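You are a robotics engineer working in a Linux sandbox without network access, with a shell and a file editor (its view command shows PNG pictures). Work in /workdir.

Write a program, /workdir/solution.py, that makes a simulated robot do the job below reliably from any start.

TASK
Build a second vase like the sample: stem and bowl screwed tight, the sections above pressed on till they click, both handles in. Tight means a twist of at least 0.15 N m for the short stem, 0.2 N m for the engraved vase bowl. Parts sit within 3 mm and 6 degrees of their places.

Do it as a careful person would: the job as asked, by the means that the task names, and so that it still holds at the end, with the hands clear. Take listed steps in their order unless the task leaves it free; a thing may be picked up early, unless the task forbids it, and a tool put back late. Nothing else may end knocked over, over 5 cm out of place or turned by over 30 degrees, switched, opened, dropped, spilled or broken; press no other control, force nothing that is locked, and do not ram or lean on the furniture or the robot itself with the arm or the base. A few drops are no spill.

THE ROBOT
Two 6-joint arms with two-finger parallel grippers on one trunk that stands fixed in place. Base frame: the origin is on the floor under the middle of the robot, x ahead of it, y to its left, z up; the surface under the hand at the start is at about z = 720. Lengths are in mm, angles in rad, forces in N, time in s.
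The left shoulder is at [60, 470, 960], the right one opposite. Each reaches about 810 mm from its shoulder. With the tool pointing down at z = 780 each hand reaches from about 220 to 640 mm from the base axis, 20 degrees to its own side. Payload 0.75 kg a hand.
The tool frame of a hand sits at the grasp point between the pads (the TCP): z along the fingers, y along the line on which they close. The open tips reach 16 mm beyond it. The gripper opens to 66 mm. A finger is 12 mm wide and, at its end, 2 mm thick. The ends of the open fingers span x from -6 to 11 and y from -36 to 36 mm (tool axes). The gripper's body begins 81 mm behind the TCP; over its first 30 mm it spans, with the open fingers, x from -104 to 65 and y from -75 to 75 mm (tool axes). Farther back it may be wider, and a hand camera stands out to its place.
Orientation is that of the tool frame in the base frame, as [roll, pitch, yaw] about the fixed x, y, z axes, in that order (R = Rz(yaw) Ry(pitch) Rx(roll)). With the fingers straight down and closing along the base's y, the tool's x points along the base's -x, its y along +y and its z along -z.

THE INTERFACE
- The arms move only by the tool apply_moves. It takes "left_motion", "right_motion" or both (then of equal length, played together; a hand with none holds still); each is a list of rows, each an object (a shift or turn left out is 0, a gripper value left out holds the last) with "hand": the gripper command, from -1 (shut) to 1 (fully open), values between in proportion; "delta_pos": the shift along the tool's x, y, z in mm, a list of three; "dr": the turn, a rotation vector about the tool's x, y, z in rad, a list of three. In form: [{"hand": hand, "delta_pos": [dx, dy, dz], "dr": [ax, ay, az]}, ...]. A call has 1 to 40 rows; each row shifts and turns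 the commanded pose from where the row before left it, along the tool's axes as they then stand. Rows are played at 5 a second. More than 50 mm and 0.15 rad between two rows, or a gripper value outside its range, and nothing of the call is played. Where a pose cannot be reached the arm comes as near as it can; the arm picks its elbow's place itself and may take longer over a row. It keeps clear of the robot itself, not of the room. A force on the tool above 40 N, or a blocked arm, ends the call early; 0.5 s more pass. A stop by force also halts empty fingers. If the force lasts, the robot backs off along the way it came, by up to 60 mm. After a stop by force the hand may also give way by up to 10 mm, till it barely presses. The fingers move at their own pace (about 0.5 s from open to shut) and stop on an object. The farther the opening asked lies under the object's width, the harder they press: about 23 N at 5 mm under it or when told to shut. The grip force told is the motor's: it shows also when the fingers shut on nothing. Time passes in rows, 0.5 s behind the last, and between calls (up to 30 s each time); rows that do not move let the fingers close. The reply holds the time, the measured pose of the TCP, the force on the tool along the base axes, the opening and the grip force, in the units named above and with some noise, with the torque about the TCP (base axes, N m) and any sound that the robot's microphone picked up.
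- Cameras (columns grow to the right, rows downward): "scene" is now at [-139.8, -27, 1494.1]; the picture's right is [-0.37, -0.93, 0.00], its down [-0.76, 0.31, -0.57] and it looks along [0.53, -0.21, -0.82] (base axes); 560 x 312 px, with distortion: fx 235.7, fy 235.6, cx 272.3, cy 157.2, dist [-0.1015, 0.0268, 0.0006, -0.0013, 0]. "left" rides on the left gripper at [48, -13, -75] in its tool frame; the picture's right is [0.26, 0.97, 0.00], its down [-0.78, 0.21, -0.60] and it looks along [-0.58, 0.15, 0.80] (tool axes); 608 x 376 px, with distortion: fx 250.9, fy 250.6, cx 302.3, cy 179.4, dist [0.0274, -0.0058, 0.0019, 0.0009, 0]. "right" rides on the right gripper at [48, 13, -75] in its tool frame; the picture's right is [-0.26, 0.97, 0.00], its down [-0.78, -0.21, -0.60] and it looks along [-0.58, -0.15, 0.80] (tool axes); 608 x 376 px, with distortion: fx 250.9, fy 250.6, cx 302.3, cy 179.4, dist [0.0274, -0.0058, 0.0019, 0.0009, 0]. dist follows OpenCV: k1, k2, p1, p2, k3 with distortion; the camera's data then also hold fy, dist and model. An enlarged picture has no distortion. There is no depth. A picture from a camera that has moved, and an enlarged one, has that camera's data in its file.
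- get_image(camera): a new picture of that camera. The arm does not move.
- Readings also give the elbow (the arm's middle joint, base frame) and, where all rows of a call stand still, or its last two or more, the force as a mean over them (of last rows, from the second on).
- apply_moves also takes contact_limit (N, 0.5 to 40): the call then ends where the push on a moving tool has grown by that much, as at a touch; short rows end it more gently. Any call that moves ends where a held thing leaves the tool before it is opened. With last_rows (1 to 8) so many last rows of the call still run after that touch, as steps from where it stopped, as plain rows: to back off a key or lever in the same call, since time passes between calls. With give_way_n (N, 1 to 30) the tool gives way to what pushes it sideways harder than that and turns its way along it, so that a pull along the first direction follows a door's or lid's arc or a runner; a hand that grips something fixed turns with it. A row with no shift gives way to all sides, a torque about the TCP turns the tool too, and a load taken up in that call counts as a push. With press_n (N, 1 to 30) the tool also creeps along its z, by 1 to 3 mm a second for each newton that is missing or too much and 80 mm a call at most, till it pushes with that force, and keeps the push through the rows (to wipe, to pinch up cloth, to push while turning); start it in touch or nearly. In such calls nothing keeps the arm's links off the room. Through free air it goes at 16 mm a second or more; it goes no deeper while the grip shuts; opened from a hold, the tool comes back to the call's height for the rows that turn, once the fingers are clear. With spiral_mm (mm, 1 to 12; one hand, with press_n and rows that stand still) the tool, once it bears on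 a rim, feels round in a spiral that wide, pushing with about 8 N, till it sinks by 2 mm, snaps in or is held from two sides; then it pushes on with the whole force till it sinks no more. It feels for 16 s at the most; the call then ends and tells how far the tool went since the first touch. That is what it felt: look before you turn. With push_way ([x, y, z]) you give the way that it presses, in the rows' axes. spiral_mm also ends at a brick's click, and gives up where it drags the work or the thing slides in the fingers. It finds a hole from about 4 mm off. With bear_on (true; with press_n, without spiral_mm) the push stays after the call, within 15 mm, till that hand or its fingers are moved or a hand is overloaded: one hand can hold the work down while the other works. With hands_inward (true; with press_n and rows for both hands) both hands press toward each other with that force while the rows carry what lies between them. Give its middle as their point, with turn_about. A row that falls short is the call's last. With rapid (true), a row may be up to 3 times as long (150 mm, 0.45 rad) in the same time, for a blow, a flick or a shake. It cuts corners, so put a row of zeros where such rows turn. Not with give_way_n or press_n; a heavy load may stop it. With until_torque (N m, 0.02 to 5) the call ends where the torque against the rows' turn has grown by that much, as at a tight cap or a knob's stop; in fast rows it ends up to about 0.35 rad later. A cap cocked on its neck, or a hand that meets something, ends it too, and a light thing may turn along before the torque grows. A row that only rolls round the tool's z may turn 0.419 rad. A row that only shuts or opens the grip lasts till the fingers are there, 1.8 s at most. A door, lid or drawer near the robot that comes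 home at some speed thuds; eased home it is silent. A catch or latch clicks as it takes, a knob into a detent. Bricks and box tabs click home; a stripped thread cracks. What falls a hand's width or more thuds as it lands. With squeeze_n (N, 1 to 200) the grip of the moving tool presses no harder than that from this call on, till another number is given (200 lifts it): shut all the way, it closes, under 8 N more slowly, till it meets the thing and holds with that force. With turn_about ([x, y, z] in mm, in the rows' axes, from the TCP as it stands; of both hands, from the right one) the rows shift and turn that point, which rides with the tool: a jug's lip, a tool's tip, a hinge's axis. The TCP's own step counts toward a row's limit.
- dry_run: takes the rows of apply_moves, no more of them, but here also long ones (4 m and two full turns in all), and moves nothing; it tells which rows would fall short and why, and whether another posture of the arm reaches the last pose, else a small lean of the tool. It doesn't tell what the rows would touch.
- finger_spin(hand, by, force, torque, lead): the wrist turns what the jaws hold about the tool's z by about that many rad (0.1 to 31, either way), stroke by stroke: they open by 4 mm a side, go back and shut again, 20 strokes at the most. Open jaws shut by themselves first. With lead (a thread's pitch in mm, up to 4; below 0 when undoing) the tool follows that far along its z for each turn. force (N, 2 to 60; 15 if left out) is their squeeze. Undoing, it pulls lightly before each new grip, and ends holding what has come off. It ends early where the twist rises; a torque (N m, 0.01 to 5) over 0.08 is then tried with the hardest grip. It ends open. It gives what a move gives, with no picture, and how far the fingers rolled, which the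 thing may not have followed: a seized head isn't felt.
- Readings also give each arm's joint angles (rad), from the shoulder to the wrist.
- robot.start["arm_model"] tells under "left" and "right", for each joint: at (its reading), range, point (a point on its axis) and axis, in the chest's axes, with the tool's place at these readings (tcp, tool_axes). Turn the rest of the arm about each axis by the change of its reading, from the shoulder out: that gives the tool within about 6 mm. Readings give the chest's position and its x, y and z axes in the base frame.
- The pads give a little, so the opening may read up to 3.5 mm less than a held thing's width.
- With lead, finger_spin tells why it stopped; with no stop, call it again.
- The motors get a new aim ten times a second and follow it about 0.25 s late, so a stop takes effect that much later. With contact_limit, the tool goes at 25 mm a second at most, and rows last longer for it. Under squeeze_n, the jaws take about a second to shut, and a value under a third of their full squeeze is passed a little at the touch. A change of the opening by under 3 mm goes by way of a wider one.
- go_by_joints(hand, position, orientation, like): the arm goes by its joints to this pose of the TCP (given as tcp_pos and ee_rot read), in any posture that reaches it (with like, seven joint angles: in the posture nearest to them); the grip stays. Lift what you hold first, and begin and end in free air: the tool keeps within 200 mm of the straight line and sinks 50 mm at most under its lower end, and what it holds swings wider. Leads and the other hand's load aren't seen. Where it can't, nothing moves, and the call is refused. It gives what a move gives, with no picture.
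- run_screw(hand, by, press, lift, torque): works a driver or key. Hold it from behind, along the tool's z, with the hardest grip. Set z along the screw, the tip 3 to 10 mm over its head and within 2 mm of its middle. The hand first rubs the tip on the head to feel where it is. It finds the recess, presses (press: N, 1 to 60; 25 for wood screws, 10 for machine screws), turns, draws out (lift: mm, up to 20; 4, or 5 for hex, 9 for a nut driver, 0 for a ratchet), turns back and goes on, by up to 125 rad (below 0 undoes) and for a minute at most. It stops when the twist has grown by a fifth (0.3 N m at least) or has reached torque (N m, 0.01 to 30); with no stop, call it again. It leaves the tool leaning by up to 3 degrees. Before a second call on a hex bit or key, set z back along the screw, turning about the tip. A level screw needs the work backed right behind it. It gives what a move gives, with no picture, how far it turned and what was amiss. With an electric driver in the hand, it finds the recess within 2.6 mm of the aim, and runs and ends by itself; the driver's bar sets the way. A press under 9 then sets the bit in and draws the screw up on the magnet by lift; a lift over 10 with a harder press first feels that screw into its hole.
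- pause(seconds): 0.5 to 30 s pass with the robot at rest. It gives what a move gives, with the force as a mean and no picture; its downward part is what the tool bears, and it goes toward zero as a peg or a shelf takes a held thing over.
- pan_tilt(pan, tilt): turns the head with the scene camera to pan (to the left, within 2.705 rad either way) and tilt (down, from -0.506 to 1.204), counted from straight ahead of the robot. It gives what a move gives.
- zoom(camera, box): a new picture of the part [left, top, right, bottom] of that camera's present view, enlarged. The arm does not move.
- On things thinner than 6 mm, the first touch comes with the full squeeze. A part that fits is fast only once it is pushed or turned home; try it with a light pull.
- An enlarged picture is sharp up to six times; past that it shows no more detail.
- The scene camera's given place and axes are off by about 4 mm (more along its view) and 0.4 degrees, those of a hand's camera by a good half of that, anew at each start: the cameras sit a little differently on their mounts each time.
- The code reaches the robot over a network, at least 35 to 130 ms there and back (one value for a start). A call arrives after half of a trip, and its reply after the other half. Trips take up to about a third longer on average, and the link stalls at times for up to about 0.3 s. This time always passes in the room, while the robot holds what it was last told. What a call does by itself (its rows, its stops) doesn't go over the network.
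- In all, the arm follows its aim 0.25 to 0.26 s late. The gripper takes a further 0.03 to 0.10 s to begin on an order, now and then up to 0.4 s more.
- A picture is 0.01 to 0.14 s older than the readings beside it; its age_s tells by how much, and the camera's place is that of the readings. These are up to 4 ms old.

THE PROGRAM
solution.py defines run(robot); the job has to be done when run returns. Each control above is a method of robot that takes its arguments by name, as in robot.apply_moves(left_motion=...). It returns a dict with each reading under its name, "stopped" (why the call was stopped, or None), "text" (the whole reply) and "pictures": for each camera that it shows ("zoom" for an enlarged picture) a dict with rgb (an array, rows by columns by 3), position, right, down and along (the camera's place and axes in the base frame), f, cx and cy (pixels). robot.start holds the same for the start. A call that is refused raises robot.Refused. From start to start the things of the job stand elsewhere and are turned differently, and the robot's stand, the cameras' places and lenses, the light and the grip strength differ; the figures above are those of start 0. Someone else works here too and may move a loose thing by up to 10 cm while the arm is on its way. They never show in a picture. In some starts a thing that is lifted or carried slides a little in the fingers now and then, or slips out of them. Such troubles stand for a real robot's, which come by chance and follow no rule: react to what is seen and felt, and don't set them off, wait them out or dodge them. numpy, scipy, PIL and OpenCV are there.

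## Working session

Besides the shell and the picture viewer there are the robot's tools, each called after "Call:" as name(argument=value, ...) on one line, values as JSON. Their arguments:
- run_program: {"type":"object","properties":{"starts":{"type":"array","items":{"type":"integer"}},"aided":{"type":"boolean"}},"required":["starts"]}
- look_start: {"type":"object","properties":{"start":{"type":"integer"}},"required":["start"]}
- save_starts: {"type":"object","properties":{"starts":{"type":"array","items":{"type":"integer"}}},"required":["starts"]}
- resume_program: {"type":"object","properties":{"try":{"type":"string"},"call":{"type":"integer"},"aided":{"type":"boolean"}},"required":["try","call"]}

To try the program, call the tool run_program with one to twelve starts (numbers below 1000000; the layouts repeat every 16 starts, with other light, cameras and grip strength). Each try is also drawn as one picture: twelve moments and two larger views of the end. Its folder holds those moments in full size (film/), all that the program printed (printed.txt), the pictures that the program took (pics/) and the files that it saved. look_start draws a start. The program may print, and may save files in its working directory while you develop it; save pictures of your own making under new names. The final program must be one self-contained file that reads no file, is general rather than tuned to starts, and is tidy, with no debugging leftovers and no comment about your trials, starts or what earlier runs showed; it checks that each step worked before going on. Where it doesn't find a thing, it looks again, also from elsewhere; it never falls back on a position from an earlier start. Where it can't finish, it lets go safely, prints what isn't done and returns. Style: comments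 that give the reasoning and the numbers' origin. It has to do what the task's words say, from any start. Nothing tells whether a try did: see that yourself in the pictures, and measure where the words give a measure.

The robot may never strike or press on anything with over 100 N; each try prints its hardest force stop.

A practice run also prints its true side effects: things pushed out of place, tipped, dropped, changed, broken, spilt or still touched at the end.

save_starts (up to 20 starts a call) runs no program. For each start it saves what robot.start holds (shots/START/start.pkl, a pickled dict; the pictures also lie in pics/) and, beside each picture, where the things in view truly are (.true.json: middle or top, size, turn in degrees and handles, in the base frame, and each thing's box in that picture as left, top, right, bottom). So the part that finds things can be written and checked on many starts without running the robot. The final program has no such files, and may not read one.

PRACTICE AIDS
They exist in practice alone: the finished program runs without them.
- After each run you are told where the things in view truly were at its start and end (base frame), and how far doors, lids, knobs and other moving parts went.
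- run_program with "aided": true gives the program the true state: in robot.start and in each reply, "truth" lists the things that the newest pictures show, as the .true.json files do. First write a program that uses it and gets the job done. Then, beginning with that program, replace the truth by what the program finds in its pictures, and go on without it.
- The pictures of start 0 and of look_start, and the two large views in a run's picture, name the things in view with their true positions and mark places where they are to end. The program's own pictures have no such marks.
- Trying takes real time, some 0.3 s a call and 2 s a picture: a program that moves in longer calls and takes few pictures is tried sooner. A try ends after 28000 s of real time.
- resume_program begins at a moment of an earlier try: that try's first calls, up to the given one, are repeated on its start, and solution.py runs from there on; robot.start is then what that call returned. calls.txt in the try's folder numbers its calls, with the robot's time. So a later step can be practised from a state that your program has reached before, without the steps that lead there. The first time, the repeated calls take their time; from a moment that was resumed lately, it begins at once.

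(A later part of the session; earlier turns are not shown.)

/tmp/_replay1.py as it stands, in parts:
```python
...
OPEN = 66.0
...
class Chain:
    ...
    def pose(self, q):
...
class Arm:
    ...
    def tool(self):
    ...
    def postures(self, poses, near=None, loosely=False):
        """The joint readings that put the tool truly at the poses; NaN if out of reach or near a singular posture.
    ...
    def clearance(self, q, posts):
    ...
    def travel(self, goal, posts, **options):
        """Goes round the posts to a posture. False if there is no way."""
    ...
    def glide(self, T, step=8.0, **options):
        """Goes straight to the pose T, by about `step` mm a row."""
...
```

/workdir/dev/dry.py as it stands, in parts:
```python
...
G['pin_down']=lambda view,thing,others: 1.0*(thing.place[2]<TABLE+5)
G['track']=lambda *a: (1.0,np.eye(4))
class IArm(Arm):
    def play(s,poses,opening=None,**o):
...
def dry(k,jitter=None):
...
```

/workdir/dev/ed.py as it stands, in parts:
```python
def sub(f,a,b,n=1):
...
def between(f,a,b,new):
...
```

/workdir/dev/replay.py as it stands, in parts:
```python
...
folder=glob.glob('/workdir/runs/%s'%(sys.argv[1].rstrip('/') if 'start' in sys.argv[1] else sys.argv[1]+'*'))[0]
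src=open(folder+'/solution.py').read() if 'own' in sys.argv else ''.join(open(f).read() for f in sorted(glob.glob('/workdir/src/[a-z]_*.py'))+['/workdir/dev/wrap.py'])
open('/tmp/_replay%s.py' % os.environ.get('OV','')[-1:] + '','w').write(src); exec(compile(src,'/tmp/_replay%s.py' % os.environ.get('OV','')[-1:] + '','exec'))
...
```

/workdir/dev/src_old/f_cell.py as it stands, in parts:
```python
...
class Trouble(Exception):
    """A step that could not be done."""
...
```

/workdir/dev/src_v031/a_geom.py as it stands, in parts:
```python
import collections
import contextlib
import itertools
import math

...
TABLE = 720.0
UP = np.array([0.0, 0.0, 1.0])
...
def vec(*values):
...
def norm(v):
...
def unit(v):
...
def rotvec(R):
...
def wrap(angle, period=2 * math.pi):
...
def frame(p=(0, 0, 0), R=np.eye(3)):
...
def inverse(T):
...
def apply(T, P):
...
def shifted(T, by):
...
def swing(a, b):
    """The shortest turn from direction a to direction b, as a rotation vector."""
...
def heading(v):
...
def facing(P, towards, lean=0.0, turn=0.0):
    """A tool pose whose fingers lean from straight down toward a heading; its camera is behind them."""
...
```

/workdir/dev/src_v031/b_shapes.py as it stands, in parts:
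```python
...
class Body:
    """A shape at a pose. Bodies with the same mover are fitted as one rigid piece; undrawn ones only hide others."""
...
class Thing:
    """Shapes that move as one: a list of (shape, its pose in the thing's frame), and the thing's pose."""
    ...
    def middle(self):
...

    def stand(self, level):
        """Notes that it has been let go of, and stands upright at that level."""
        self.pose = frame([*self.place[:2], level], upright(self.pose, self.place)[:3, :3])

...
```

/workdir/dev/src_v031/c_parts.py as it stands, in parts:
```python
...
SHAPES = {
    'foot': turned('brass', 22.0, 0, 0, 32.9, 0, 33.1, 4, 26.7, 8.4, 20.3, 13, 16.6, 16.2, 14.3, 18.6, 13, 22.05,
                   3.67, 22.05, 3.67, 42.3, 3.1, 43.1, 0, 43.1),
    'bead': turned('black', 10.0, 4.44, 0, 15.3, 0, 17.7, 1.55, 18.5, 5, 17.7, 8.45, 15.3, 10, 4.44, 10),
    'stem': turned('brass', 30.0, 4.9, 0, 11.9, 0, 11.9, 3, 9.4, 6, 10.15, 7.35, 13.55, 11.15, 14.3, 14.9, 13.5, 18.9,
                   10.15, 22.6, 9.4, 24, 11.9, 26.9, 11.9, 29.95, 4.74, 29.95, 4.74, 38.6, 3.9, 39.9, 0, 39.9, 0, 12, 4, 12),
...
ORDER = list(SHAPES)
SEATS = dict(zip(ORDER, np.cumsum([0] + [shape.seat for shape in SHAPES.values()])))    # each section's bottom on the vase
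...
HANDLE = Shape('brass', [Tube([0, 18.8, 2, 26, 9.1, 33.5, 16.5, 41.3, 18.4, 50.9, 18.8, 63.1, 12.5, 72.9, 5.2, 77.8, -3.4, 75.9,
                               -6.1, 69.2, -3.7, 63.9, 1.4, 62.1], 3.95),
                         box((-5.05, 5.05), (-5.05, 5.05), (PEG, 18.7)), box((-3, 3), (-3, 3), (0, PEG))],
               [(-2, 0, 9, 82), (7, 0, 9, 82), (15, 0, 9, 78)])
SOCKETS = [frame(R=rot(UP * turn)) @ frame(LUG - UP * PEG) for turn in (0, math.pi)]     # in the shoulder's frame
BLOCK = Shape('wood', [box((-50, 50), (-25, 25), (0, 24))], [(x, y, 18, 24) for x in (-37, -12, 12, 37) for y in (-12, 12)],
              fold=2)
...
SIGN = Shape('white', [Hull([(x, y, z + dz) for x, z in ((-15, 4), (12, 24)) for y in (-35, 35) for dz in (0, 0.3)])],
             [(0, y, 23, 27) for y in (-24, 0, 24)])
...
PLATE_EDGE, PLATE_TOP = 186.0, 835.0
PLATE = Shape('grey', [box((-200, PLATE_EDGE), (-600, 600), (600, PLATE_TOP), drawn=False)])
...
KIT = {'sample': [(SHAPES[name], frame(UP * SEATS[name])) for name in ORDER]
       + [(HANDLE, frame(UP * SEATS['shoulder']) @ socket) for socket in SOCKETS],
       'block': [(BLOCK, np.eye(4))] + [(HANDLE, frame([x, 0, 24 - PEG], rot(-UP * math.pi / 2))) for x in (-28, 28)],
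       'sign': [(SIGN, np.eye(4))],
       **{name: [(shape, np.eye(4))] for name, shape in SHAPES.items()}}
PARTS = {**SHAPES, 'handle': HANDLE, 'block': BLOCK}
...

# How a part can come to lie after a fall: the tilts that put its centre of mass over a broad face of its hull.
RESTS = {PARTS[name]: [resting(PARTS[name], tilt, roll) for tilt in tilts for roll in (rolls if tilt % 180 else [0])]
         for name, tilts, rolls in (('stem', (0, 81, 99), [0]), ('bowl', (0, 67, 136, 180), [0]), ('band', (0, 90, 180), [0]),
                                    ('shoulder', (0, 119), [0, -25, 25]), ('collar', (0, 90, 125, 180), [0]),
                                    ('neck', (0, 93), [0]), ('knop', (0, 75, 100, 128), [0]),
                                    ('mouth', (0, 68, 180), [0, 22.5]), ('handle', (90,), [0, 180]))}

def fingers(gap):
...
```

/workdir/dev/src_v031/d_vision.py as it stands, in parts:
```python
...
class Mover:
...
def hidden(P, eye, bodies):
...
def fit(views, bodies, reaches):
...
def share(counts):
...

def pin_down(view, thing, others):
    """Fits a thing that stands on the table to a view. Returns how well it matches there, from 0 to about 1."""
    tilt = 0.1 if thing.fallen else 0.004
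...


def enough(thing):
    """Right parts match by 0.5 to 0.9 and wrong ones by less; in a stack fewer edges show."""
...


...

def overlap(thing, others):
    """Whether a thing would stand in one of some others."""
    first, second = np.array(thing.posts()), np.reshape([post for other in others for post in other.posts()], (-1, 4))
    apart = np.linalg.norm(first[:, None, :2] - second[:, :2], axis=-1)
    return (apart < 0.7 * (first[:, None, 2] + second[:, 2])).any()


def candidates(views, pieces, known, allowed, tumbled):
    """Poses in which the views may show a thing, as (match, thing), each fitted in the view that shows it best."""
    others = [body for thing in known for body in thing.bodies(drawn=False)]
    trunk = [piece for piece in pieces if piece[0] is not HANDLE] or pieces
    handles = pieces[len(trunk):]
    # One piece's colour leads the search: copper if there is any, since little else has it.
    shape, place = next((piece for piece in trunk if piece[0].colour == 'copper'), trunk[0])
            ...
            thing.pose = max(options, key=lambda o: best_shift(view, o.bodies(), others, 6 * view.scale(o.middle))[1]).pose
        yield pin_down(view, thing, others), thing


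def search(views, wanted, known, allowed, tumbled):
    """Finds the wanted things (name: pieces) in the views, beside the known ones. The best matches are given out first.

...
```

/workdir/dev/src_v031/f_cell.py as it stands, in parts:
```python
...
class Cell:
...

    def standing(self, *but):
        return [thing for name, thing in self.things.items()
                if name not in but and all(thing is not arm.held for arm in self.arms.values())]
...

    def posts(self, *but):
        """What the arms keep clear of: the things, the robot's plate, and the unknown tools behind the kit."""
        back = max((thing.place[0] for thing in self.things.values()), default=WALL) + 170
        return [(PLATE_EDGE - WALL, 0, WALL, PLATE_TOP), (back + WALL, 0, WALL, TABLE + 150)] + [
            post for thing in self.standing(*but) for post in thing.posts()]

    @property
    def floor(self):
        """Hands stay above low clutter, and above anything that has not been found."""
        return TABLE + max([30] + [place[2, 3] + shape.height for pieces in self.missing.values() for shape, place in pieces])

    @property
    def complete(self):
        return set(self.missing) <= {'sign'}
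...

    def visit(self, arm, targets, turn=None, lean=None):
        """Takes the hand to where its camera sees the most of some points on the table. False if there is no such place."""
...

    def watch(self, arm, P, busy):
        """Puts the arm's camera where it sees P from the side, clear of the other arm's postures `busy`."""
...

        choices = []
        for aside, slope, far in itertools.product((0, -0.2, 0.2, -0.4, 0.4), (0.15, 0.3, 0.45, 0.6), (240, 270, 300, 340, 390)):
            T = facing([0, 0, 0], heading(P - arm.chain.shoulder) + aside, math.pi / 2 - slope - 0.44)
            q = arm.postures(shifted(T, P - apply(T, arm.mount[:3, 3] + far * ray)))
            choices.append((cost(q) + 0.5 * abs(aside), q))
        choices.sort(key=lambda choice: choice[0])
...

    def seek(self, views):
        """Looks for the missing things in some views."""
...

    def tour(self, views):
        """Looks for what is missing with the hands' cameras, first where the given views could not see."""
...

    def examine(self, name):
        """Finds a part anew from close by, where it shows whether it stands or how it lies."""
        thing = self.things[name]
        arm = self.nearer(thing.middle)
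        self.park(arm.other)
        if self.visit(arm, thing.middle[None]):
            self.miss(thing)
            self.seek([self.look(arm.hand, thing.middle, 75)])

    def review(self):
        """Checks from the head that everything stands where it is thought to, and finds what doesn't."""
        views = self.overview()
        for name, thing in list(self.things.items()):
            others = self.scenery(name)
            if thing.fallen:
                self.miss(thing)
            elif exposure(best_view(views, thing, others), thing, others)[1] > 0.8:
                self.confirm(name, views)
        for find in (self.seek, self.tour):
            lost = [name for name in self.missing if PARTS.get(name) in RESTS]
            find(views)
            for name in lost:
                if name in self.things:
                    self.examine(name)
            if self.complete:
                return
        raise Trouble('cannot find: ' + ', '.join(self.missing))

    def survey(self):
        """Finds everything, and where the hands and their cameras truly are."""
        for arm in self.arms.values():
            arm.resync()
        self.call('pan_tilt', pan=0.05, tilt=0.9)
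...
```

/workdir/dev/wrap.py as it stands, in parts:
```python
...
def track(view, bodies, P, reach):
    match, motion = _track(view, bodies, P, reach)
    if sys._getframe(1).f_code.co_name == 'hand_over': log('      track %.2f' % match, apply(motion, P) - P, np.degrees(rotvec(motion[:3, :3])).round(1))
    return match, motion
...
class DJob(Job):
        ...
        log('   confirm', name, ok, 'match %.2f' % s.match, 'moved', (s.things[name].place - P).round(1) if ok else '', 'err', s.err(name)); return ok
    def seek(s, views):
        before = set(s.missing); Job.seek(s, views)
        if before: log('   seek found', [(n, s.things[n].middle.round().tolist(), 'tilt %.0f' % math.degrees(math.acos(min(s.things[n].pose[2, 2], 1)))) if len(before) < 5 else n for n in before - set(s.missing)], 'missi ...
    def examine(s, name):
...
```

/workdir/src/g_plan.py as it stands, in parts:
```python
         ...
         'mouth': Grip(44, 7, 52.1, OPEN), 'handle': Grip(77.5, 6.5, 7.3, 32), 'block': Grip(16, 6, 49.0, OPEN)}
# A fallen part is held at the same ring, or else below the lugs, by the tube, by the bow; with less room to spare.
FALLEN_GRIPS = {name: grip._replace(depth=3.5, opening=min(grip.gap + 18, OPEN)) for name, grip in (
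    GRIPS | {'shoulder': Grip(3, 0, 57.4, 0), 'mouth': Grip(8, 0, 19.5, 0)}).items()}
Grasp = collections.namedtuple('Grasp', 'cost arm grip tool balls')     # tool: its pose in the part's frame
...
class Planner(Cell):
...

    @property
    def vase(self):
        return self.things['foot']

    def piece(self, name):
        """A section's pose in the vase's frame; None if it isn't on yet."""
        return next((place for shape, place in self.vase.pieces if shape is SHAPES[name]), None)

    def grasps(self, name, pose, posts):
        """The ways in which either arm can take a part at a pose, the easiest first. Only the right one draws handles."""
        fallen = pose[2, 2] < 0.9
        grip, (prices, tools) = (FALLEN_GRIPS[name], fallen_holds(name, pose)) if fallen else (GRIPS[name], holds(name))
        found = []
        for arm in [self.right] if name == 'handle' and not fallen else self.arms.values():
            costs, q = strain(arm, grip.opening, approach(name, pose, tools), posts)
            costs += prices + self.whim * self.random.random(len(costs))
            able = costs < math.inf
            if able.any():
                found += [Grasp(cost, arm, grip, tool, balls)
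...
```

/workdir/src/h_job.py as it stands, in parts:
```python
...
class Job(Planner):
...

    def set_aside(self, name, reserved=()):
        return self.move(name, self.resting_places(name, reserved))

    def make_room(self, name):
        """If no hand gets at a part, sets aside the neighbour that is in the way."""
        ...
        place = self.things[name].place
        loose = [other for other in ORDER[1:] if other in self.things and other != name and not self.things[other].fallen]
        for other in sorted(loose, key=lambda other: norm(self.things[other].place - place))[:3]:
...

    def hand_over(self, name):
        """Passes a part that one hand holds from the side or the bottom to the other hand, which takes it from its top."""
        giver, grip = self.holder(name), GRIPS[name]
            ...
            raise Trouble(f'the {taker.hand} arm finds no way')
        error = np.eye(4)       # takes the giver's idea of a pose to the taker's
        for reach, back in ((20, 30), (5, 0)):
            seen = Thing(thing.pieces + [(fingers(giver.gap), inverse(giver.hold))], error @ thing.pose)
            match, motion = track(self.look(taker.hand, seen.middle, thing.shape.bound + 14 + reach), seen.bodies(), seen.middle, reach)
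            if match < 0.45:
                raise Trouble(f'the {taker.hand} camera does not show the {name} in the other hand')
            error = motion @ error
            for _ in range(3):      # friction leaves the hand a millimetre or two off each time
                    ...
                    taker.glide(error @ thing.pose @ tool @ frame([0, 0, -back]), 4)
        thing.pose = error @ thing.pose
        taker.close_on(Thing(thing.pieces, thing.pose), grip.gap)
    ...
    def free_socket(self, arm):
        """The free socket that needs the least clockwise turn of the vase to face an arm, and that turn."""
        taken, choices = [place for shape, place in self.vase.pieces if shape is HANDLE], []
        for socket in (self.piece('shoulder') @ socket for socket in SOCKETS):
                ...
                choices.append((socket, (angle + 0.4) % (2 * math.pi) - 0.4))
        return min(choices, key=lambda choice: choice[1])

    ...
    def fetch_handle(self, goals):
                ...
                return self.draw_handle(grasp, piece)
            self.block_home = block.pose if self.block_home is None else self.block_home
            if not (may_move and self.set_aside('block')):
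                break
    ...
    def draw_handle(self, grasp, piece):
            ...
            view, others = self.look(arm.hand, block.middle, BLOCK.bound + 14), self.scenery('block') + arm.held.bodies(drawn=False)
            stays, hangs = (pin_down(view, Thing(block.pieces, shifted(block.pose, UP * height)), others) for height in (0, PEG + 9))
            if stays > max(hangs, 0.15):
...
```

View /workdir/pics/m.png

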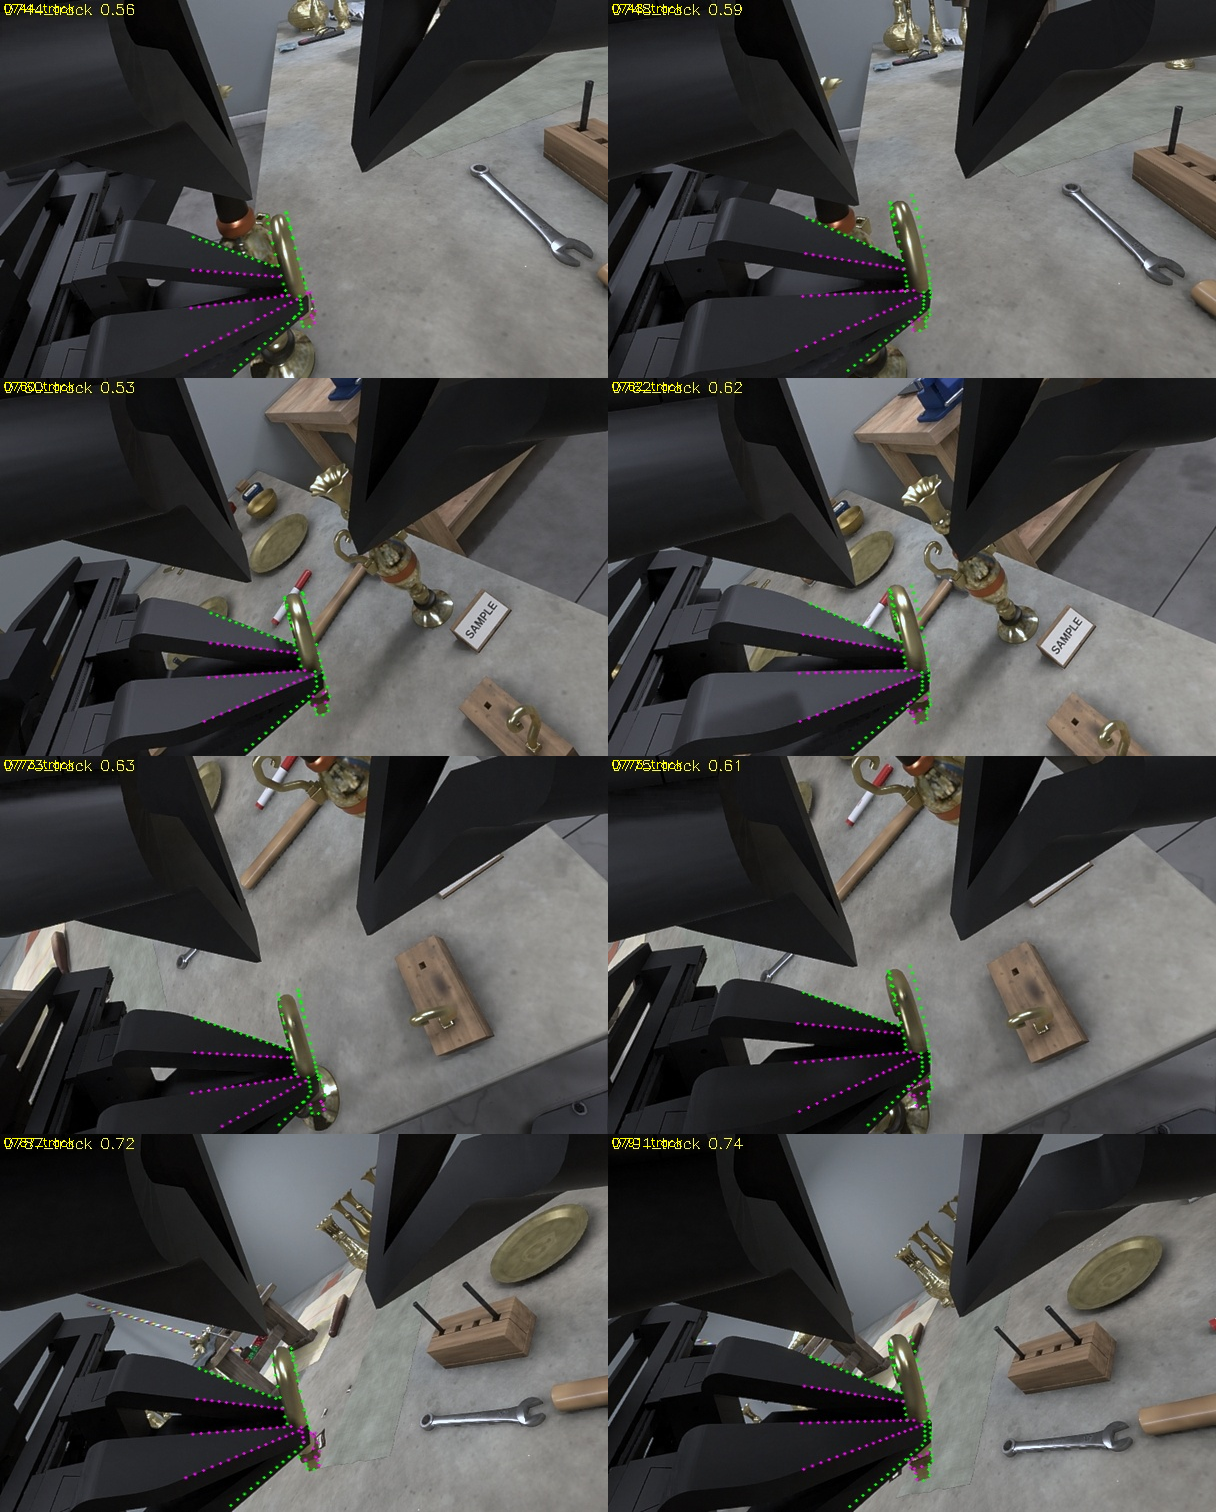

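```bash
cd /workdir/dev; python3 - <<'E'
from ed import *
sub('src/a_geom.py','import contextlib\n','import contextlib\nimport copy\n')
# ---- things
sub('src/b_shapes.py','''    def stand(self, level):
''','''    @property
    def perched(self):
        """Whether it stands on the vase instead of the table."""
        return not self.fallen and self.place[2] > TABLE + 18

    def stand(self, level):
''')
sub('src/c_parts.py',"('handle', (90,), [0, 180]))}","('handle', (90, 55, 72, 108, 125), [0, 180]))}")
sub('src/c_parts.py','''# How a part can come to lie after a fall: the tilts that put its centre of mass over a broad face of its hull.
''','''# How a part can come to lie after a fall: the tilts that put its centre of mass over a broad face of its hull.
# A handle may also lean on its block.
''')
# ---- vision
between('src/d_vision.py','def pin_down(','def enough(','''def pin_down(views, thing, others):
    """Fits a thing at rest to some views. Returns how well it matches them, from 0 to about 1."""
    tilt = 0.1 if thing.fallen or thing.perched else 0.004
    mover = Mover(thing.middle, (4, 4, 3 if thing.perched else 1), (tilt, tilt, 0.15))
    views = [copy.copy(view) for view in views]     # the first is trusted, the others may be a little off
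    cameras = [None] + [Mover(thing.middle, 2, 0.002) for _ in views[1:]]
    counts = fit(list(zip(views, cameras)), thing.bodies(mover) + others, (4, 2.5, 1.5, 1))
    thing.pose = mover.motion @ thing.pose
    bodies = thing.bodies()
    return share(counts) * np.mean([best_shift(view, bodies, bodies + others, 0)[1] * min(exposure(view, thing, others)[1] / 0.7, 1)
                                    for view in views])


''')
between('src/d_vision.py','def overlap(','def candidates(','''def overlap(thing, others):
    """Whether a thing would stand in one of some others. It may lean on a piece that cannot be mistaken for it."""
    first, colours = np.array(thing.posts()), {shape.colour for shape, _ in thing.pieces}
    for other in others:
        for shape, place in other.pieces:
            second = np.array(Thing([(shape, place)], other.pose).posts())
            apart = np.linalg.norm(first[:, None, :2] - second[:, :2], axis=-1)
            if (apart < (0.7 if shape.colour in colours else 0.3) * (first[:, None, 2] + second[:, 2])).any():
                return True
    return False


''')
between('src/d_vision.py','def candidates(','    others = [body for thing in known','''def candidates(views, pieces, known, allowed, tumbled, jointly):
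    """Poses in which the views may show a thing, as (match, thing), each fitted to all views jointly or to the best one."""
''')
sub('src/d_vision.py','''        yield pin_down(view, thing, others), thing
''','''        yield pin_down([view] + [other for other in views if jointly and other is not view], thing, others), thing
''')
between('src/d_vision.py','def search(',None,'''def search(views, wanted, known, allowed, tumbled, jointly):
    """Finds the wanted things (name: pieces) in the views, beside the known ones. The best matches are given out first.

    allowed: tells the places to search. tumbled: whether parts may have fallen over.
    jointly: whether the views are close-ups of one place; they never all match as well as the best alone.
    """
    found = {}
    # The big things come first, so that their brass is not taken for loose parts.
    for names in [[name] for name in wanted if len(wanted[name]) > 1] + [[name for name in wanted if len(wanted[name]) == 1]]:
        matches = [(*match, name) for name in names
                   for match in candidates(views, wanted[name], known + list(found.values()), allowed, tumbled, jointly)]
        for match, thing, name in sorted(matches, key=lambda entry: -entry[0]):
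            if match > enough(thing) - 0.13 * jointly and name not in found and not overlap(thing, known + list(found.values())):
                found[name] = thing
    return found
''')
# ---- cell
sub('src/f_cell.py','''    def standing(self, *but):
''','''    @property
    def vase(self):
        return self.things['foot']

    def piece(self, name):
        """A section's pose in the vase's frame; None if it isn't on yet."""
        return next((place for shape, place in self.vase.pieces if shape is SHAPES[name]), None)

    def empty(self, name):
        """The places for handles in the block or on the vase that have none."""
        if name == 'foot' and self.piece('shoulder') is None:
            return []
        places = [self.piece('shoulder') @ socket for socket in SOCKETS] if name == 'foot' else [place for _, place in KIT[name][1:]]
        taken = [place for shape, place in self.things[name].pieces if shape is HANDLE]
        return [place for place in places if all(norm((place - other)[:3, 3]) > 20 for other in taken)]

    def standing(self, *but):
''')
between('src/g_plan.py','    @property\n    def vase(','    def grasps(','')
between('src/f_cell.py','    def posts(self, *but):','    @property\n    def floor','''    def posts(self, *but):
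        """What the arms keep clear of: the things, the robot's plate, and the unknown tools behind the kit.

        The posts of sign and block are too wide by 5 to 8 mm, which is used up when a step has failed before.
        """
        back = max((thing.place[0] for thing in self.things.values()), default=WALL) + 170
        if any(self.things[name].perched for name in but if name in self.things and self.things[name] in self.standing()):
            but += ('foot',)
        return [(PLATE_EDGE - WALL, 0, WALL, PLATE_TOP), (back + WALL, 0, WALL, TABLE + 150)] + [
            (x, y, radius - min(12 * self.whim, 8) * (thing.shape in (SIGN, BLOCK) and top < TABLE + 40), top)
            for thing in self.standing(*but) for x, y, radius, top in thing.posts()]

''')
between('src/f_cell.py','    def visit(','    def watch(','''    def visit(self, arm, targets, turn=None, lean=None, screens=(), eyes=()):
        """Takes the hand to where its camera sees the most of some points on the table. False if there is no such place.

        screens: bodies that may hide the points. eyes: earlier places of the camera, from which this one has to differ.
        """
        choices, posts, screens = [], self.posts(), [Body(PLATE, np.eye(4)), *screens]
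        for _ in range(90 + 100 * len(eyes)):
            P = self.random.choice(targets) + self.random.normal(0, 90, 3)
            P[2] = self.floor + self.random.uniform(100, 190)
            T = facing(P, heading(P - arm.chain.shoulder), self.random.uniform(-0.2, 0.7) if lean is None else lean,
                       self.random.uniform(-2.5, 2.5) if turn is None else turn)
            eye = apply(T, arm.mount[:3, 3])
            seen = unit(targets - eye) @ T[:3, :3] @ unit(vec(-0.4, 0, 0.9)) > 0.92
            if seen.any() and all(norm(swing(eye - targets[0], other - targets[0])) > 0.6 for other in eyes):
                q = arm.postures(T)
                if q[2] < 2.4 and arm.clearance(q, posts) > 45:
                    choices.append((np.sum((seen & ~hidden(targets, eye, screens)) / np.linalg.norm(targets - eye, axis=1)), q))
        choices.sort(key=lambda choice: -choice[0])
        return any(worth > 0 and arm.travel(q, posts, opening=OPEN) for worth, q in choices[:3])

''')
between('src/f_cell.py','    def seek(','    def tour(','''    def seek(self, views, near=None):
        """Looks for the missing things in some views; with `near`, in close-ups of that place."""
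        allowed = self.searched if near is None else lambda P: norm((P - near)[:2]) < 60
        for name, thing in search(views, self.missing, self.standing(), allowed, self.outline is not None, near is not None).items():
            self.things[name] = thing
            del self.missing[name]

    def seek_on_top(self, views):
        """Looks for a lost part on the vase, or for a lost handle in a hole or socket."""
        for name in [name for name in self.missing if name in PARTS and {'foot', 'block'} <= set(self.things)]:
            places = [(owner, place) for owner in ('block', 'foot') for place in self.empty(owner)] if name == 'handle' else \\
                [('foot', frame(UP * (SEATS[name] + 4)))] if ORDER.index(name) == len(self.vase.pieces) else []
            for owner, place in places:
                thing, others = Thing(self.missing[name], self.things[owner].pose @ place), self.scenery()
                view = best_view(views, thing, others)
                slide_onto(view, thing, others, 5)
                if pin_down([view], thing, others) > enough(thing):
                    if name == 'handle':
                        self.things[owner].pieces.append((HANDLE, place))
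                    else:
                        self.things[name] = thing
                    del self.missing[name]
                    break

    def confirm(self, name, views):
        """Fits a thing anew in the view that shows it best. If it is not there, it is missing from now on."""
        thing, others = self.things[name], self.scenery(name)
        if not (thing.fallen or thing.perched):
            thing.stand(TABLE)
        view = best_view(views, thing, others)
        slide_onto(view, thing, others, 9)
        if pin_down([view], thing, others) < 0.5 * enough(thing):
            self.miss(thing)
        return name in self.things

''')
between('src/f_cell.py','    def examine(','    def survey(','''    def examine(self, name):
        """Finds a part anew from close by and from three sides, which show whether it stands or how it lies."""
        thing, views = self.things[name], []
        arm = self.nearer(thing.middle)
        self.park(arm.other)
        for _ in range(3):
            if self.visit(arm, thing.middle[None], screens=self.scenery(name), eyes=[view.eye for view in views]):
                views.append(self.look(arm.hand, thing.middle, 75))
        if views:
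            self.miss(thing)
            self.seek(views, thing.middle)

    def review(self):
        """Checks from the head that everything stands where it is thought to, and finds what doesn't."""
        views = self.overview()
        for name, thing in list(self.things.items()):
            others = self.scenery(name)
            if thing.fallen:
                self.miss(thing)
            elif exposure(best_view(views, thing, others), thing, others)[1] > 0.8:
                self.confirm(name, views)
        for find in (self.seek, self.seek_on_top, self.tour):
            lost = [name for name in self.missing if PARTS.get(name) in RESTS]
            find(views)
            for name in lost:
                if name in self.things and not self.things[name].perched:
                    self.examine(name)
            if self.complete:
                return
        raise Trouble('cannot find: ' + ', '.join(self.missing))

''')
sub('src/h_job.py','pin_down(view, Thing(block.pieces','pin_down([view], Thing(block.pieces')
between('src/h_job.py','        taken, choices = [place for shape','        return min(choices, key=lambda choice: choice[1])','''        choices = []
        for socket in self.empty('foot'):
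            angle = heading((self.vase.pose @ socket)[:3, 0]) - heading(arm.chain.shoulder - self.vase.place)
            choices.append((socket, (angle + 0.4) % (2 * math.pi) - 0.4))
''')
# ---- plan
sub('src/g_plan.py','''# A fallen part is held at the same ring, or else below the lugs, by the tube, by the bow; with less room to spare.''','''# A fallen part is held at the same ring, or else by its base, below the lugs, by the tube, by the bow; with less room to spare.''')
sub('src/g_plan.py','''GRIPS | {'shoulder': Grip(3, 0, 57.4, 0), 'mouth': Grip(8, 0, 19.5, 0)}''','''GRIPS | {'bowl': Grip(3.5, 0, 24.8, 0), 'shoulder': Grip(3, 0, 57.4, 0), 'mouth': Grip(8, 0, 19.5, 0)}''')
# ---- job
sub('src/h_job.py','''    def set_aside(self, name, reserved=()):
''','''    def set_aside(self, name, reserved=()):
        if name == 'block' and self.block_home is None:
            self.block_home = self.things[name].pose
''')
sub('src/h_job.py','''            self.block_home = block.pose if self.block_home is None else self.block_home
''','')
sub('src/h_job.py',"loose = [other for other in ORDER[1:] if other","loose = [other for other in ORDER[1:] + ['block'] if other")
between('src/h_job.py','        error = np.eye(4)       # takes the giver','        thing.pose = error @ thing.pose','''        error = np.eye(4)
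        for reach, back in ((20, 35), (10, 12), (5, 0)):
            error = self.disagreement(taker, error, reach)
            for _ in range(3):      # friction leaves the hand a millimetre or two off each time
                if norm((error @ thing.pose @ tool @ frame([0, 0, -back]) - taker.tool)[:3, 3]) > 1.5 + back / 6:
                    taker.glide(error @ thing.pose @ tool @ frame([0, 0, -back]), 4)
''')
sub('src/h_job.py','''    def hand_over(self, name):
''','''    def disagreement(self, taker, error, reach):
        """The motion that takes the other hand's idea of a pose to the taker's; `error` is a guess, good to `reach` mm.

        The taker's camera shows the other hand and its load, but hardly how far away they are. That is told by
        where the other camera sees the taker's fingers.
        """
        giver = taker.other
        seen = Thing(giver.held.pieces + [(fingers(giver.gap), inverse(giver.hold))], error @ giver.held.pose)
        ahead = self.look(taker.hand, seen.middle, seen.shape.bound + 14 + reach)
        match, motion = track(ahead, seen.bodies(), seen.middle, reach)
        if match < 0.4:
            raise Trouble(f'the {taker.hand} camera does not show the other hand')
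        back, fits = self.look(giver.hand, apply(inverse(motion @ error), taker.tool[:3, 3]), 50 + reach), []
        for depth in range(-reach, reach + 1, 5):
            guess = shifted(motion @ error, depth * unit(seen.middle - ahead.eye))
            mover, view = Mover(seen.middle, 3, 0.03), copy.copy(back)
            view.pose = guess @ back.pose
            bodies = Thing(seen.pieces, guess @ giver.held.pose).bodies(mover) + [Body(fingers(taker.gap), taker.tool)]
            counts = fit([(ahead, None), (view, mover)], bodies, (3, 2, 1.4, 1))
            fits.append((share(counts) - 0.001 * abs(depth), mover.motion @ guess))
        return max(fits, key=lambda pair: pair[0])[1]

    def hand_over(self, name):
''')
# ---- wrapper
sub('dev/wrap.py','''def pin_down(view, thing, others):
    match = _pin_down(view, thing, others)''','''def pin_down(view, thing, others):
    match = _pin_down(view, thing, others); len(view) > 1 and CUR[0] and CUR[0].__dict__.setdefault('joint', []).append((match, thing.pose[2, 2]))''')
sub('dev/wrap.py',"== 'hand_over': log('      track","== 'disagreement': log('      track")
sub('dev/wrap.py','''    def seek(s, views):
        before = set(s.missing); Job.seek(s, views)
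''','''    def seek_on_top(s, views):
        before = set(s.missing); Job.seek_on_top(s, views); log('   on top', before - set(s.missing), 'match %.2f' % getattr(s, 'match', 0))
    def disagreement(s, taker, error, reach):
        e = Job.disagreement(s, taker, error, reach); P = taker.other.held.middle
        log('      disagree', apply(e, P) - P, np.degrees(rotvec(e[:3, :3])).round(1), 'change', apply(e, P) - apply(error, P), 'last %.2f' % share(s.counts), s.counts[-1]); return e
    def seek(s, views, near=None):
        before = set(s.missing); s.joint = []; Job.seek(s, views, near)
        if s.joint: log('   joint', len(views), 'views', ' '.join('%.2f@%.0f' % (m, math.degrees(math.acos(min(c, 1)))) for m, c in sorted(s.joint)[::-1][:7]))
''')
sub('dev/dry.py',"G['track']=lambda *a: (1.0,np.eye(4))","G['track']=lambda *a: (1.0,np.eye(4))\nJob.disagreement=lambda *a: np.eye(4)")
E
cd ..; dev/build.sh dev/wrap.py; cat dev/t28.py dev/t33.py; cd dev; export OMP_NUM_THREADS=1 OPENBLAS_NUM_THREADS=1; (python3 dry.py 0 1 2 3 4 5 6 7 > /tmp/d1.txt 2>&1 &) ; python3 dry.py 8 9 10 11 12 13 14 15 > /tmp/d2.txt 2>&1; sleep 20; cat /tmp/d1.txt /tmp/d2.txt
```

```text
2669 solution.py
from dry import *
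import copy
rng=np.random.default_rng(int(sys.argv[1]))
class HJob(IJob):
    def meeting(s,name,giver,*a):
        r=Job.meeting(s,name,giver,*a)
        if giver.held is not None: s.line.append('meet%.1f'%(r[0]))
        return r
    def watch(s,*a): return Job.watch(s,*a)
def clone(c):
    memo={id(v):v for v in [*PARTS.values(),SIGN,c.robot]}
    return copy.deepcopy(c,memo)
bad=total=0
for k in map(int,sys.argv[2:]):
    c=offline(k,HJob); 
    for what,step,*args in c.steps():
        name=args[0] if step.__name__=='add' else 'handle' if step.__name__=='add_handle' else None
        if name and PARTS[name] in RESTS:
            shape=PARTS[name]; rests=[r for r in RESTS[shape] if r[2,2]<0.9]; rest=rests[rng.integers(len(rests))]
            d=clone(c); d.line=[]; t=time.time()
            if name=='handle':
                src=d.things['block'].place; d.things['block'].pieces.pop(); thing=Thing([(HANDLE,np.eye(4))],np.eye(4))
                for _ in range(2):
                    a=d.free_socket(d.right)[1]
                    if a>0.3: d.vase.pose=d.vase.pose@frame(R=rot(-UP*a))
            else:
                thing=d.things.pop(name); src=thing.place; d.vacated+=thing.posts()
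            for _ in range(1000):
                P=src+(d.vase.place-src)*rng.uniform(0,1)+rng.normal(0,35,3); P[2]=TABLE; thing.pose=frame(P,rot(UP*rng.uniform(0,6.3)))@rest
                if P[0]>225 and distance(placed(shape.balls,thing.pose),c.posts(name)[2:]).min()>-3: break
            d.things[name]=thing
            for a in d.arms.values(): d.park(a)
            def logged():
                try: getattr(d,step.__name__)(*args)
                except Trouble as e: d.line.append('!![%s %s]'%(e,'<'.join(f.name for f in traceback.extract_tb(e.__traceback__)[::-1][:3]))); raise
            keep=d.recover
            try:
                with contextlib.redirect_stdout(None): d.persist(lambda *a: logged(),*args)
            except Trouble: d.line.append('FAILED'); bad+=1
            total+=1
            line=[x for i,x in enumerate(d.line) if x not in d.line[:i] and not x.startswith('(^')]
            near=min(((distance(placed(shape.balls,frame(P)@rest),o.posts()).min(),n) for n,o in c.things.items() if n!=name))
            if any('!!' in x for x in line) or 'v' in os.environ: print(name,'tilt %.0f'%math.degrees(math.acos(rest[2,2])),'L%d'%k,P[:2].round(),'near',near[1],round(near[0]),' '.join(line)[:330],'| %.0fs'%(time.time()-t),flush=True)
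        c.persist(step,*args)
print('failed',bad,'of',total)
import sys; sys.argv=['x','031_start15','13']
exec(open('/workdir/dev/pic.py').read())
blk=job.things['block']; print(blk.place, blk.pose[:3,0])
T=[t for t in R[661][2]['truth'] if 'handle' in t['name']]; print([(t['centre'],t['yaw'],t['tilt']) for t in T])
blk.pieces=[blk.pieces[0]]+[p for p in blk.pieces[1:] if any(norm((blk.pose@p[1])[:2,3]-t['centre'][:2])<15 and t['tilt']<10 and t['name']!='handle block' for t in T)]
others=job.scenery()
for ks in ([657,658,659,660,661,662],[665],[667]):
    vs=[view(k) for k in ks]
    c=sorted(candidates(vs,[(HANDLE,np.eye(4))],job.standing(),job.searched,True),key=lambda m:-m[0])
    print(ks,[tell(*x) for x in c[:4]])
for k in (659,661,665,667,670,672): cv2.imwrite('/tmp/ov/%d.jpg'%k,overlay(view(k),[],str(k)))
0 foot:l0.30/0.6 >[393 116] bea (^73/65) (w240,0.44) stem:r0.60/1.8 (w240,0.44) (w270,0.44) bowl:r0.60/1.5 (^99/94) (w240,0.44) band:l-0.20/1.0 (^150/140) mou >[569 220] shoulder:l0.45/1.5 (^163/156) collar:r0.72/1.8 nec knop:r0.72/2.1 mou (^278/272) handle:r0.65/0.8 turn3.1 block:r-0.00/2.0 >[ 465 -196] handle:r0.65/0.8 block:r-0.00/1.2 >[ 493 -246] | 19s cpu, 412 calls 3931 rows
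1 foot:l0.60/1.8 (^58/45) >[390 116] nec >[490 216] bead:r0.60/4.4 >[375 -67] bea (^73/65) (w240,0.44) ste (w240,0.44) (w270,0.44) bowl:r0.60/1.8 (^99/94) (w240,0.44) band:l-0.00/0.9 (^150/140) sho (^163/156) col nec knop:r0.72/2.3 mouth:l0.72/2.0 (^278/272) handle:r0.65/0.9 turn3.1 handle:r0.80/1.4 | 20s cpu, 395 calls 3628 rows
2 ban >[481 124] foot:l0.30/0.7 (^71/45) >[352  91] bead:r0.30/1.1 (^99/65) (w270,0.44) ste (w240,0.44) (w270,0.44) bowl:r0.30/1.2 (^99/94) (w270,0.44) (w270,0.44) ban (^150/140) sho (^163/156) collar:l0.30/2.3 nec kno mou (^278/272) handle:r0.65/0.8 turn3.1 handle:r0.45/1.5 | 17s cpu, 380 calls 3329 rows
3 bea >[440 192] foot:l-0.00/0.0 (^58/45) >[299  86] bea (^73/65) (w270,0.44) ste bowl:r0.15/0.8 (^117/94) (w270,0.44) (w270,0.44) ban (^150/140) sho (^163/156) col nec kno mou (^278/272) handle:r0.45/1.3 turn3.1 handle:r0.45/1.4 | 16s cpu, 372 calls 2958 rows
4 foot:r0.45/1.0 (^74/45) >[375 104] nec >[355 300] bead:r0.45/1.4 (^73/65) (w240,0.56) ste (w240,0.44) (w270,0.44) bowl:r0.45/0.9 (^99/94) (w240,0.44) ban (^150/140) shoulder:l0.45/1.5 (^163/156) col nec knop:r0.60/1.9 mou (^278/272) handle:r0.65/0.8 turn3.1 handle:r0.45/2.1 | 19s cpu, 385 calls 3590 rows
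5 foot:l-0.00/0.0 (^65/45) >[311  62] bead:r0.15/0.6 (^121/65) (w270,0.44) ste (w270,0.44) bow (^99/94) ban (^150/140) sho (^163/156) col nec kno mou (^278/272) handle:r0.55/0.9 turn3.1 handle:r0.45/3.2 | 20s cpu, 361 calls 3030 rows
6 mou >[293 232] foot:r0.30/0.7 (^75/45) >[281 104] bead:r-0.20/1.2 (^82/65) (w240,0.56) ste (w270,0.44) bowl:r0.30/0.6 (^99/94) (w270,0.44) (w270,0.44) band:l0.45/1.0 (^150/140) sho (^163/156) col nec knop:r0.60/1.8 mou (^278/272) handle:r0.65/0.9 turn3.1 handle:r0.55/1.4 | 20s cpu, 384 calls 3690 rows
7 foot:l-0.00/0.0 >[357  86] knop:l-0.00/1.6 >[353 213] bea (^73/65) (w240,0.56) ste (w240,0.44) (w270,0.44) bow (^99/94) (w270,0.44) ban (^150/140) sho (^163/156) col nec kno mou (^278/272) handle:r0.55/0.8 turn3.1 handle:r0.65/1.0 | 22s cpu, 377 calls 3096 rows
8 foot:l-0.00/0.0 >[352 110] kno >[478 141] bea (^73/65) (w240,0.44) ste (w240,0.44) (w270,0.44) bow (^99/94) (w270,0.44) ban (^150/140) sho (^163/156) col nec kno mou (^278/272) handle:r0.65/0.7 turn3.1 handle:r0.65/0.8 | 16s cpu, 376 calls 2997 rows
9 ste >[361 233] col >[495 127] foot:r0.45/1.0 (^63/45) >[368 108] kno >[543 187] bea (^73/65) (w240,0.44) ste (w270,0.44) bowl:r0.60/3.4 >[448  56] bow (^99/94) ban (^150/140) sho (^163/156) col nec kno mou (^278/272) handle:r0.65/0.7 turn3.1 handle:r0.65/0.8 | 21s cpu, 419 calls 3463 rows
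10 foot:l-0.00/0.0 >[389 110] col >[353 249] bead:l-0.40/1.5 (^73/65) (w240,0.44) ste (w240,0.44) (w270,0.44) bow (^99/94) (w240,0.44) ban (^150/140) sho (^163/156) col neck:l-0.20/1.0 kno mou (^278/272) handle:r0.65/0.9 turn3.1 handle:r0.55/1.2 | 21s cpu, 379 calls 3270 rows
11 ban (^80/45) >[492 343] foot:l0.15/0.3 (^62/45) >[339 106] bead:r0.15/1.5 >[433  -5] bea (^73/65) (w240,0.44) ste (w270,0.44) bow (^99/94) (w240,0.44) (w270,0.44) ban (^150/140) sho (^163/156) col nec knop:r0.60/1.9 mou (^278/272) block:r-0.00/2.0 >[411 -14] handle:r0.65/0.6 turn3.1 handle:r0.65/0.6 block:r-0.00/0.7 >[ 447 -158] | 22s cpu, 418 calls 3637 rows
12 foot:l-0.00/0.0 >[330  88] bea (^73/65) (w270,0.44) ste bow (^99/94) ban (^150/140) sho (^163/156) col nec kno mou (^278/272) handle:r0.55/0.9 turn3.1 handle:r0.45/1.5 | 15s cpu, 358 calls 2762 rows
13 ban >[425 161] foot:r0.15/0.3 >[317  68] bea (^73/65) (w240,0.44) stem:r0.15/0.3 (w240,0.44) (w270,0.44) bowl:r0.15/0.4 (^99/94) (w270,0.44) (w270,0.44) ban (^150/140) sho (^163/156) col nec kno mou (^278/272) handle:r0.65/0.9 turn3.1 handle:r0.55/1.2 | 15s cpu, 383 calls 3466 rows
14 foot:l0.30/1.2 (^109/45) >[317 106] shoulder:l-0.20/1.5 (^70/45) >[281 306] bead:l-0.40/2.0 (^73/65) (w300,0.44) ste bow (^99/94) ban (^150/140) sho (^163/156) col nec knop:r-0.40/2.9 >[293 -19] kno mou (^278/272) handle:r0.65/0.9 turn3.1 handle:r0.45/3.2 | 19s cpu, 392 calls 3321 rows
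15 nec >[305 208] foot:l-0.00/0.0 >[293  48] bead:r-0.00/0.0 (^73/65) (w270,0.44) ste (w270,0.44) bowl:r0.15/0.3 (w270,0.44) (w270,0.44) ban (^150/140) sho (^163/156) collar:l-0.40/1.7 nec kno mou (^278/272) handle:r0.65/0.9 turn3.1 handle:r0.55/1.2 | 20s cpu, 380 calls 3333 rows
```

```bash
cd /workdir; ls; wc -l src/*.py; ls runs | tail -15; cat dev/build.sh; cat dev/drops.py
```

```text
__pycache__
dev
pics
runs
shots
solution.py
src
start0
    97 src/a_geom.py
   214 src/b_shapes.py
    98 src/c_parts.py
   391 src/d_vision.py
   525 src/e_arm.py
   348 src/f_cell.py
   251 src/g_plan.py
   546 src/h_job.py
  2470 total
030_start7
030_start8
030_start9
031_start0
031_start1
031_start11
031_start12
031_start14
031_start15
031_start2
031_start3
031_start5
031_start6
031_start7
031_start8
#!/bin/bash
# build.sh [extra files]: concatenates the sources and the given files into solution.py
cd /workdir; cat src/[a-z]_*.py "$@" > solution.py; python3 -m py_compile solution.py && wc -l solution.py

# ---- practice only: lets parts fall on purpose
DROPS = {324.3: ['stem', 'band', 'knop'], 366.8: ['bowl', 'collar', 'handle'], 456.7: ['shoulder', 'neck', 'mouth'],
         448.5: ['stem', 'shoulder', 'handle'], 355.5: ['neck', 'knop', 'mouth'], 401.2: ['band', 'collar', 'handle']}
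_insert = Job.insert
def _dropping(s, arm, *a, **k):
    name = next(n for n in s.things if s.things[n] is arm.held)
    if not hasattr(s, 'drops'): s.drops = list(DROPS.get(s.robot.start['left_tcp_pos'][0], []))
    if name in s.drops:
        s.drops.remove(name); best = (math.inf, None); rng = np.random.default_rng(s.ncalls); thing = arm.held
        for _ in range(600):
            P = thing.middle + (s.vase.place - thing.place) * rng.uniform(0, 0.7) + rng.normal(0, 30, 3); P[2] = TABLE + thing.shape.bound + 14
            R = rot(unit(rng.normal(0, 1, 3) * [1, 1, 0]) * rng.uniform(0.9, 1.2)) @ thing.pose[:3, :3]
            T = frame(P, R) @ frame(-UP * thing.shape.height / 2) @ inverse(arm.hold); q = arm.postures(T)
            if np.isfinite(q).all() and P[0] > 280 and arm.room(q, s.posts(), low=True) > 15:
                cost = np.abs(q - arm.q).sum() / 3 - min(distance(np.r_[P[:2], TABLE, 0], s.posts()), 80) / 30
                if cost < best[0]: best = (cost, T)
        if best[1] is not None:
            s.go(arm, best[1]); log(' DROP', name, thing.middle.round(), thing.pose[:3, 2]); arm.let_go(OPEN); s.miss(thing)
            s.call('pause', seconds=2)
            raise Trouble('dropped on purpose')
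        log(' NO DROP', name)
    return _insert(s, arm, *a, **k)
Job.insert = _dropping
```

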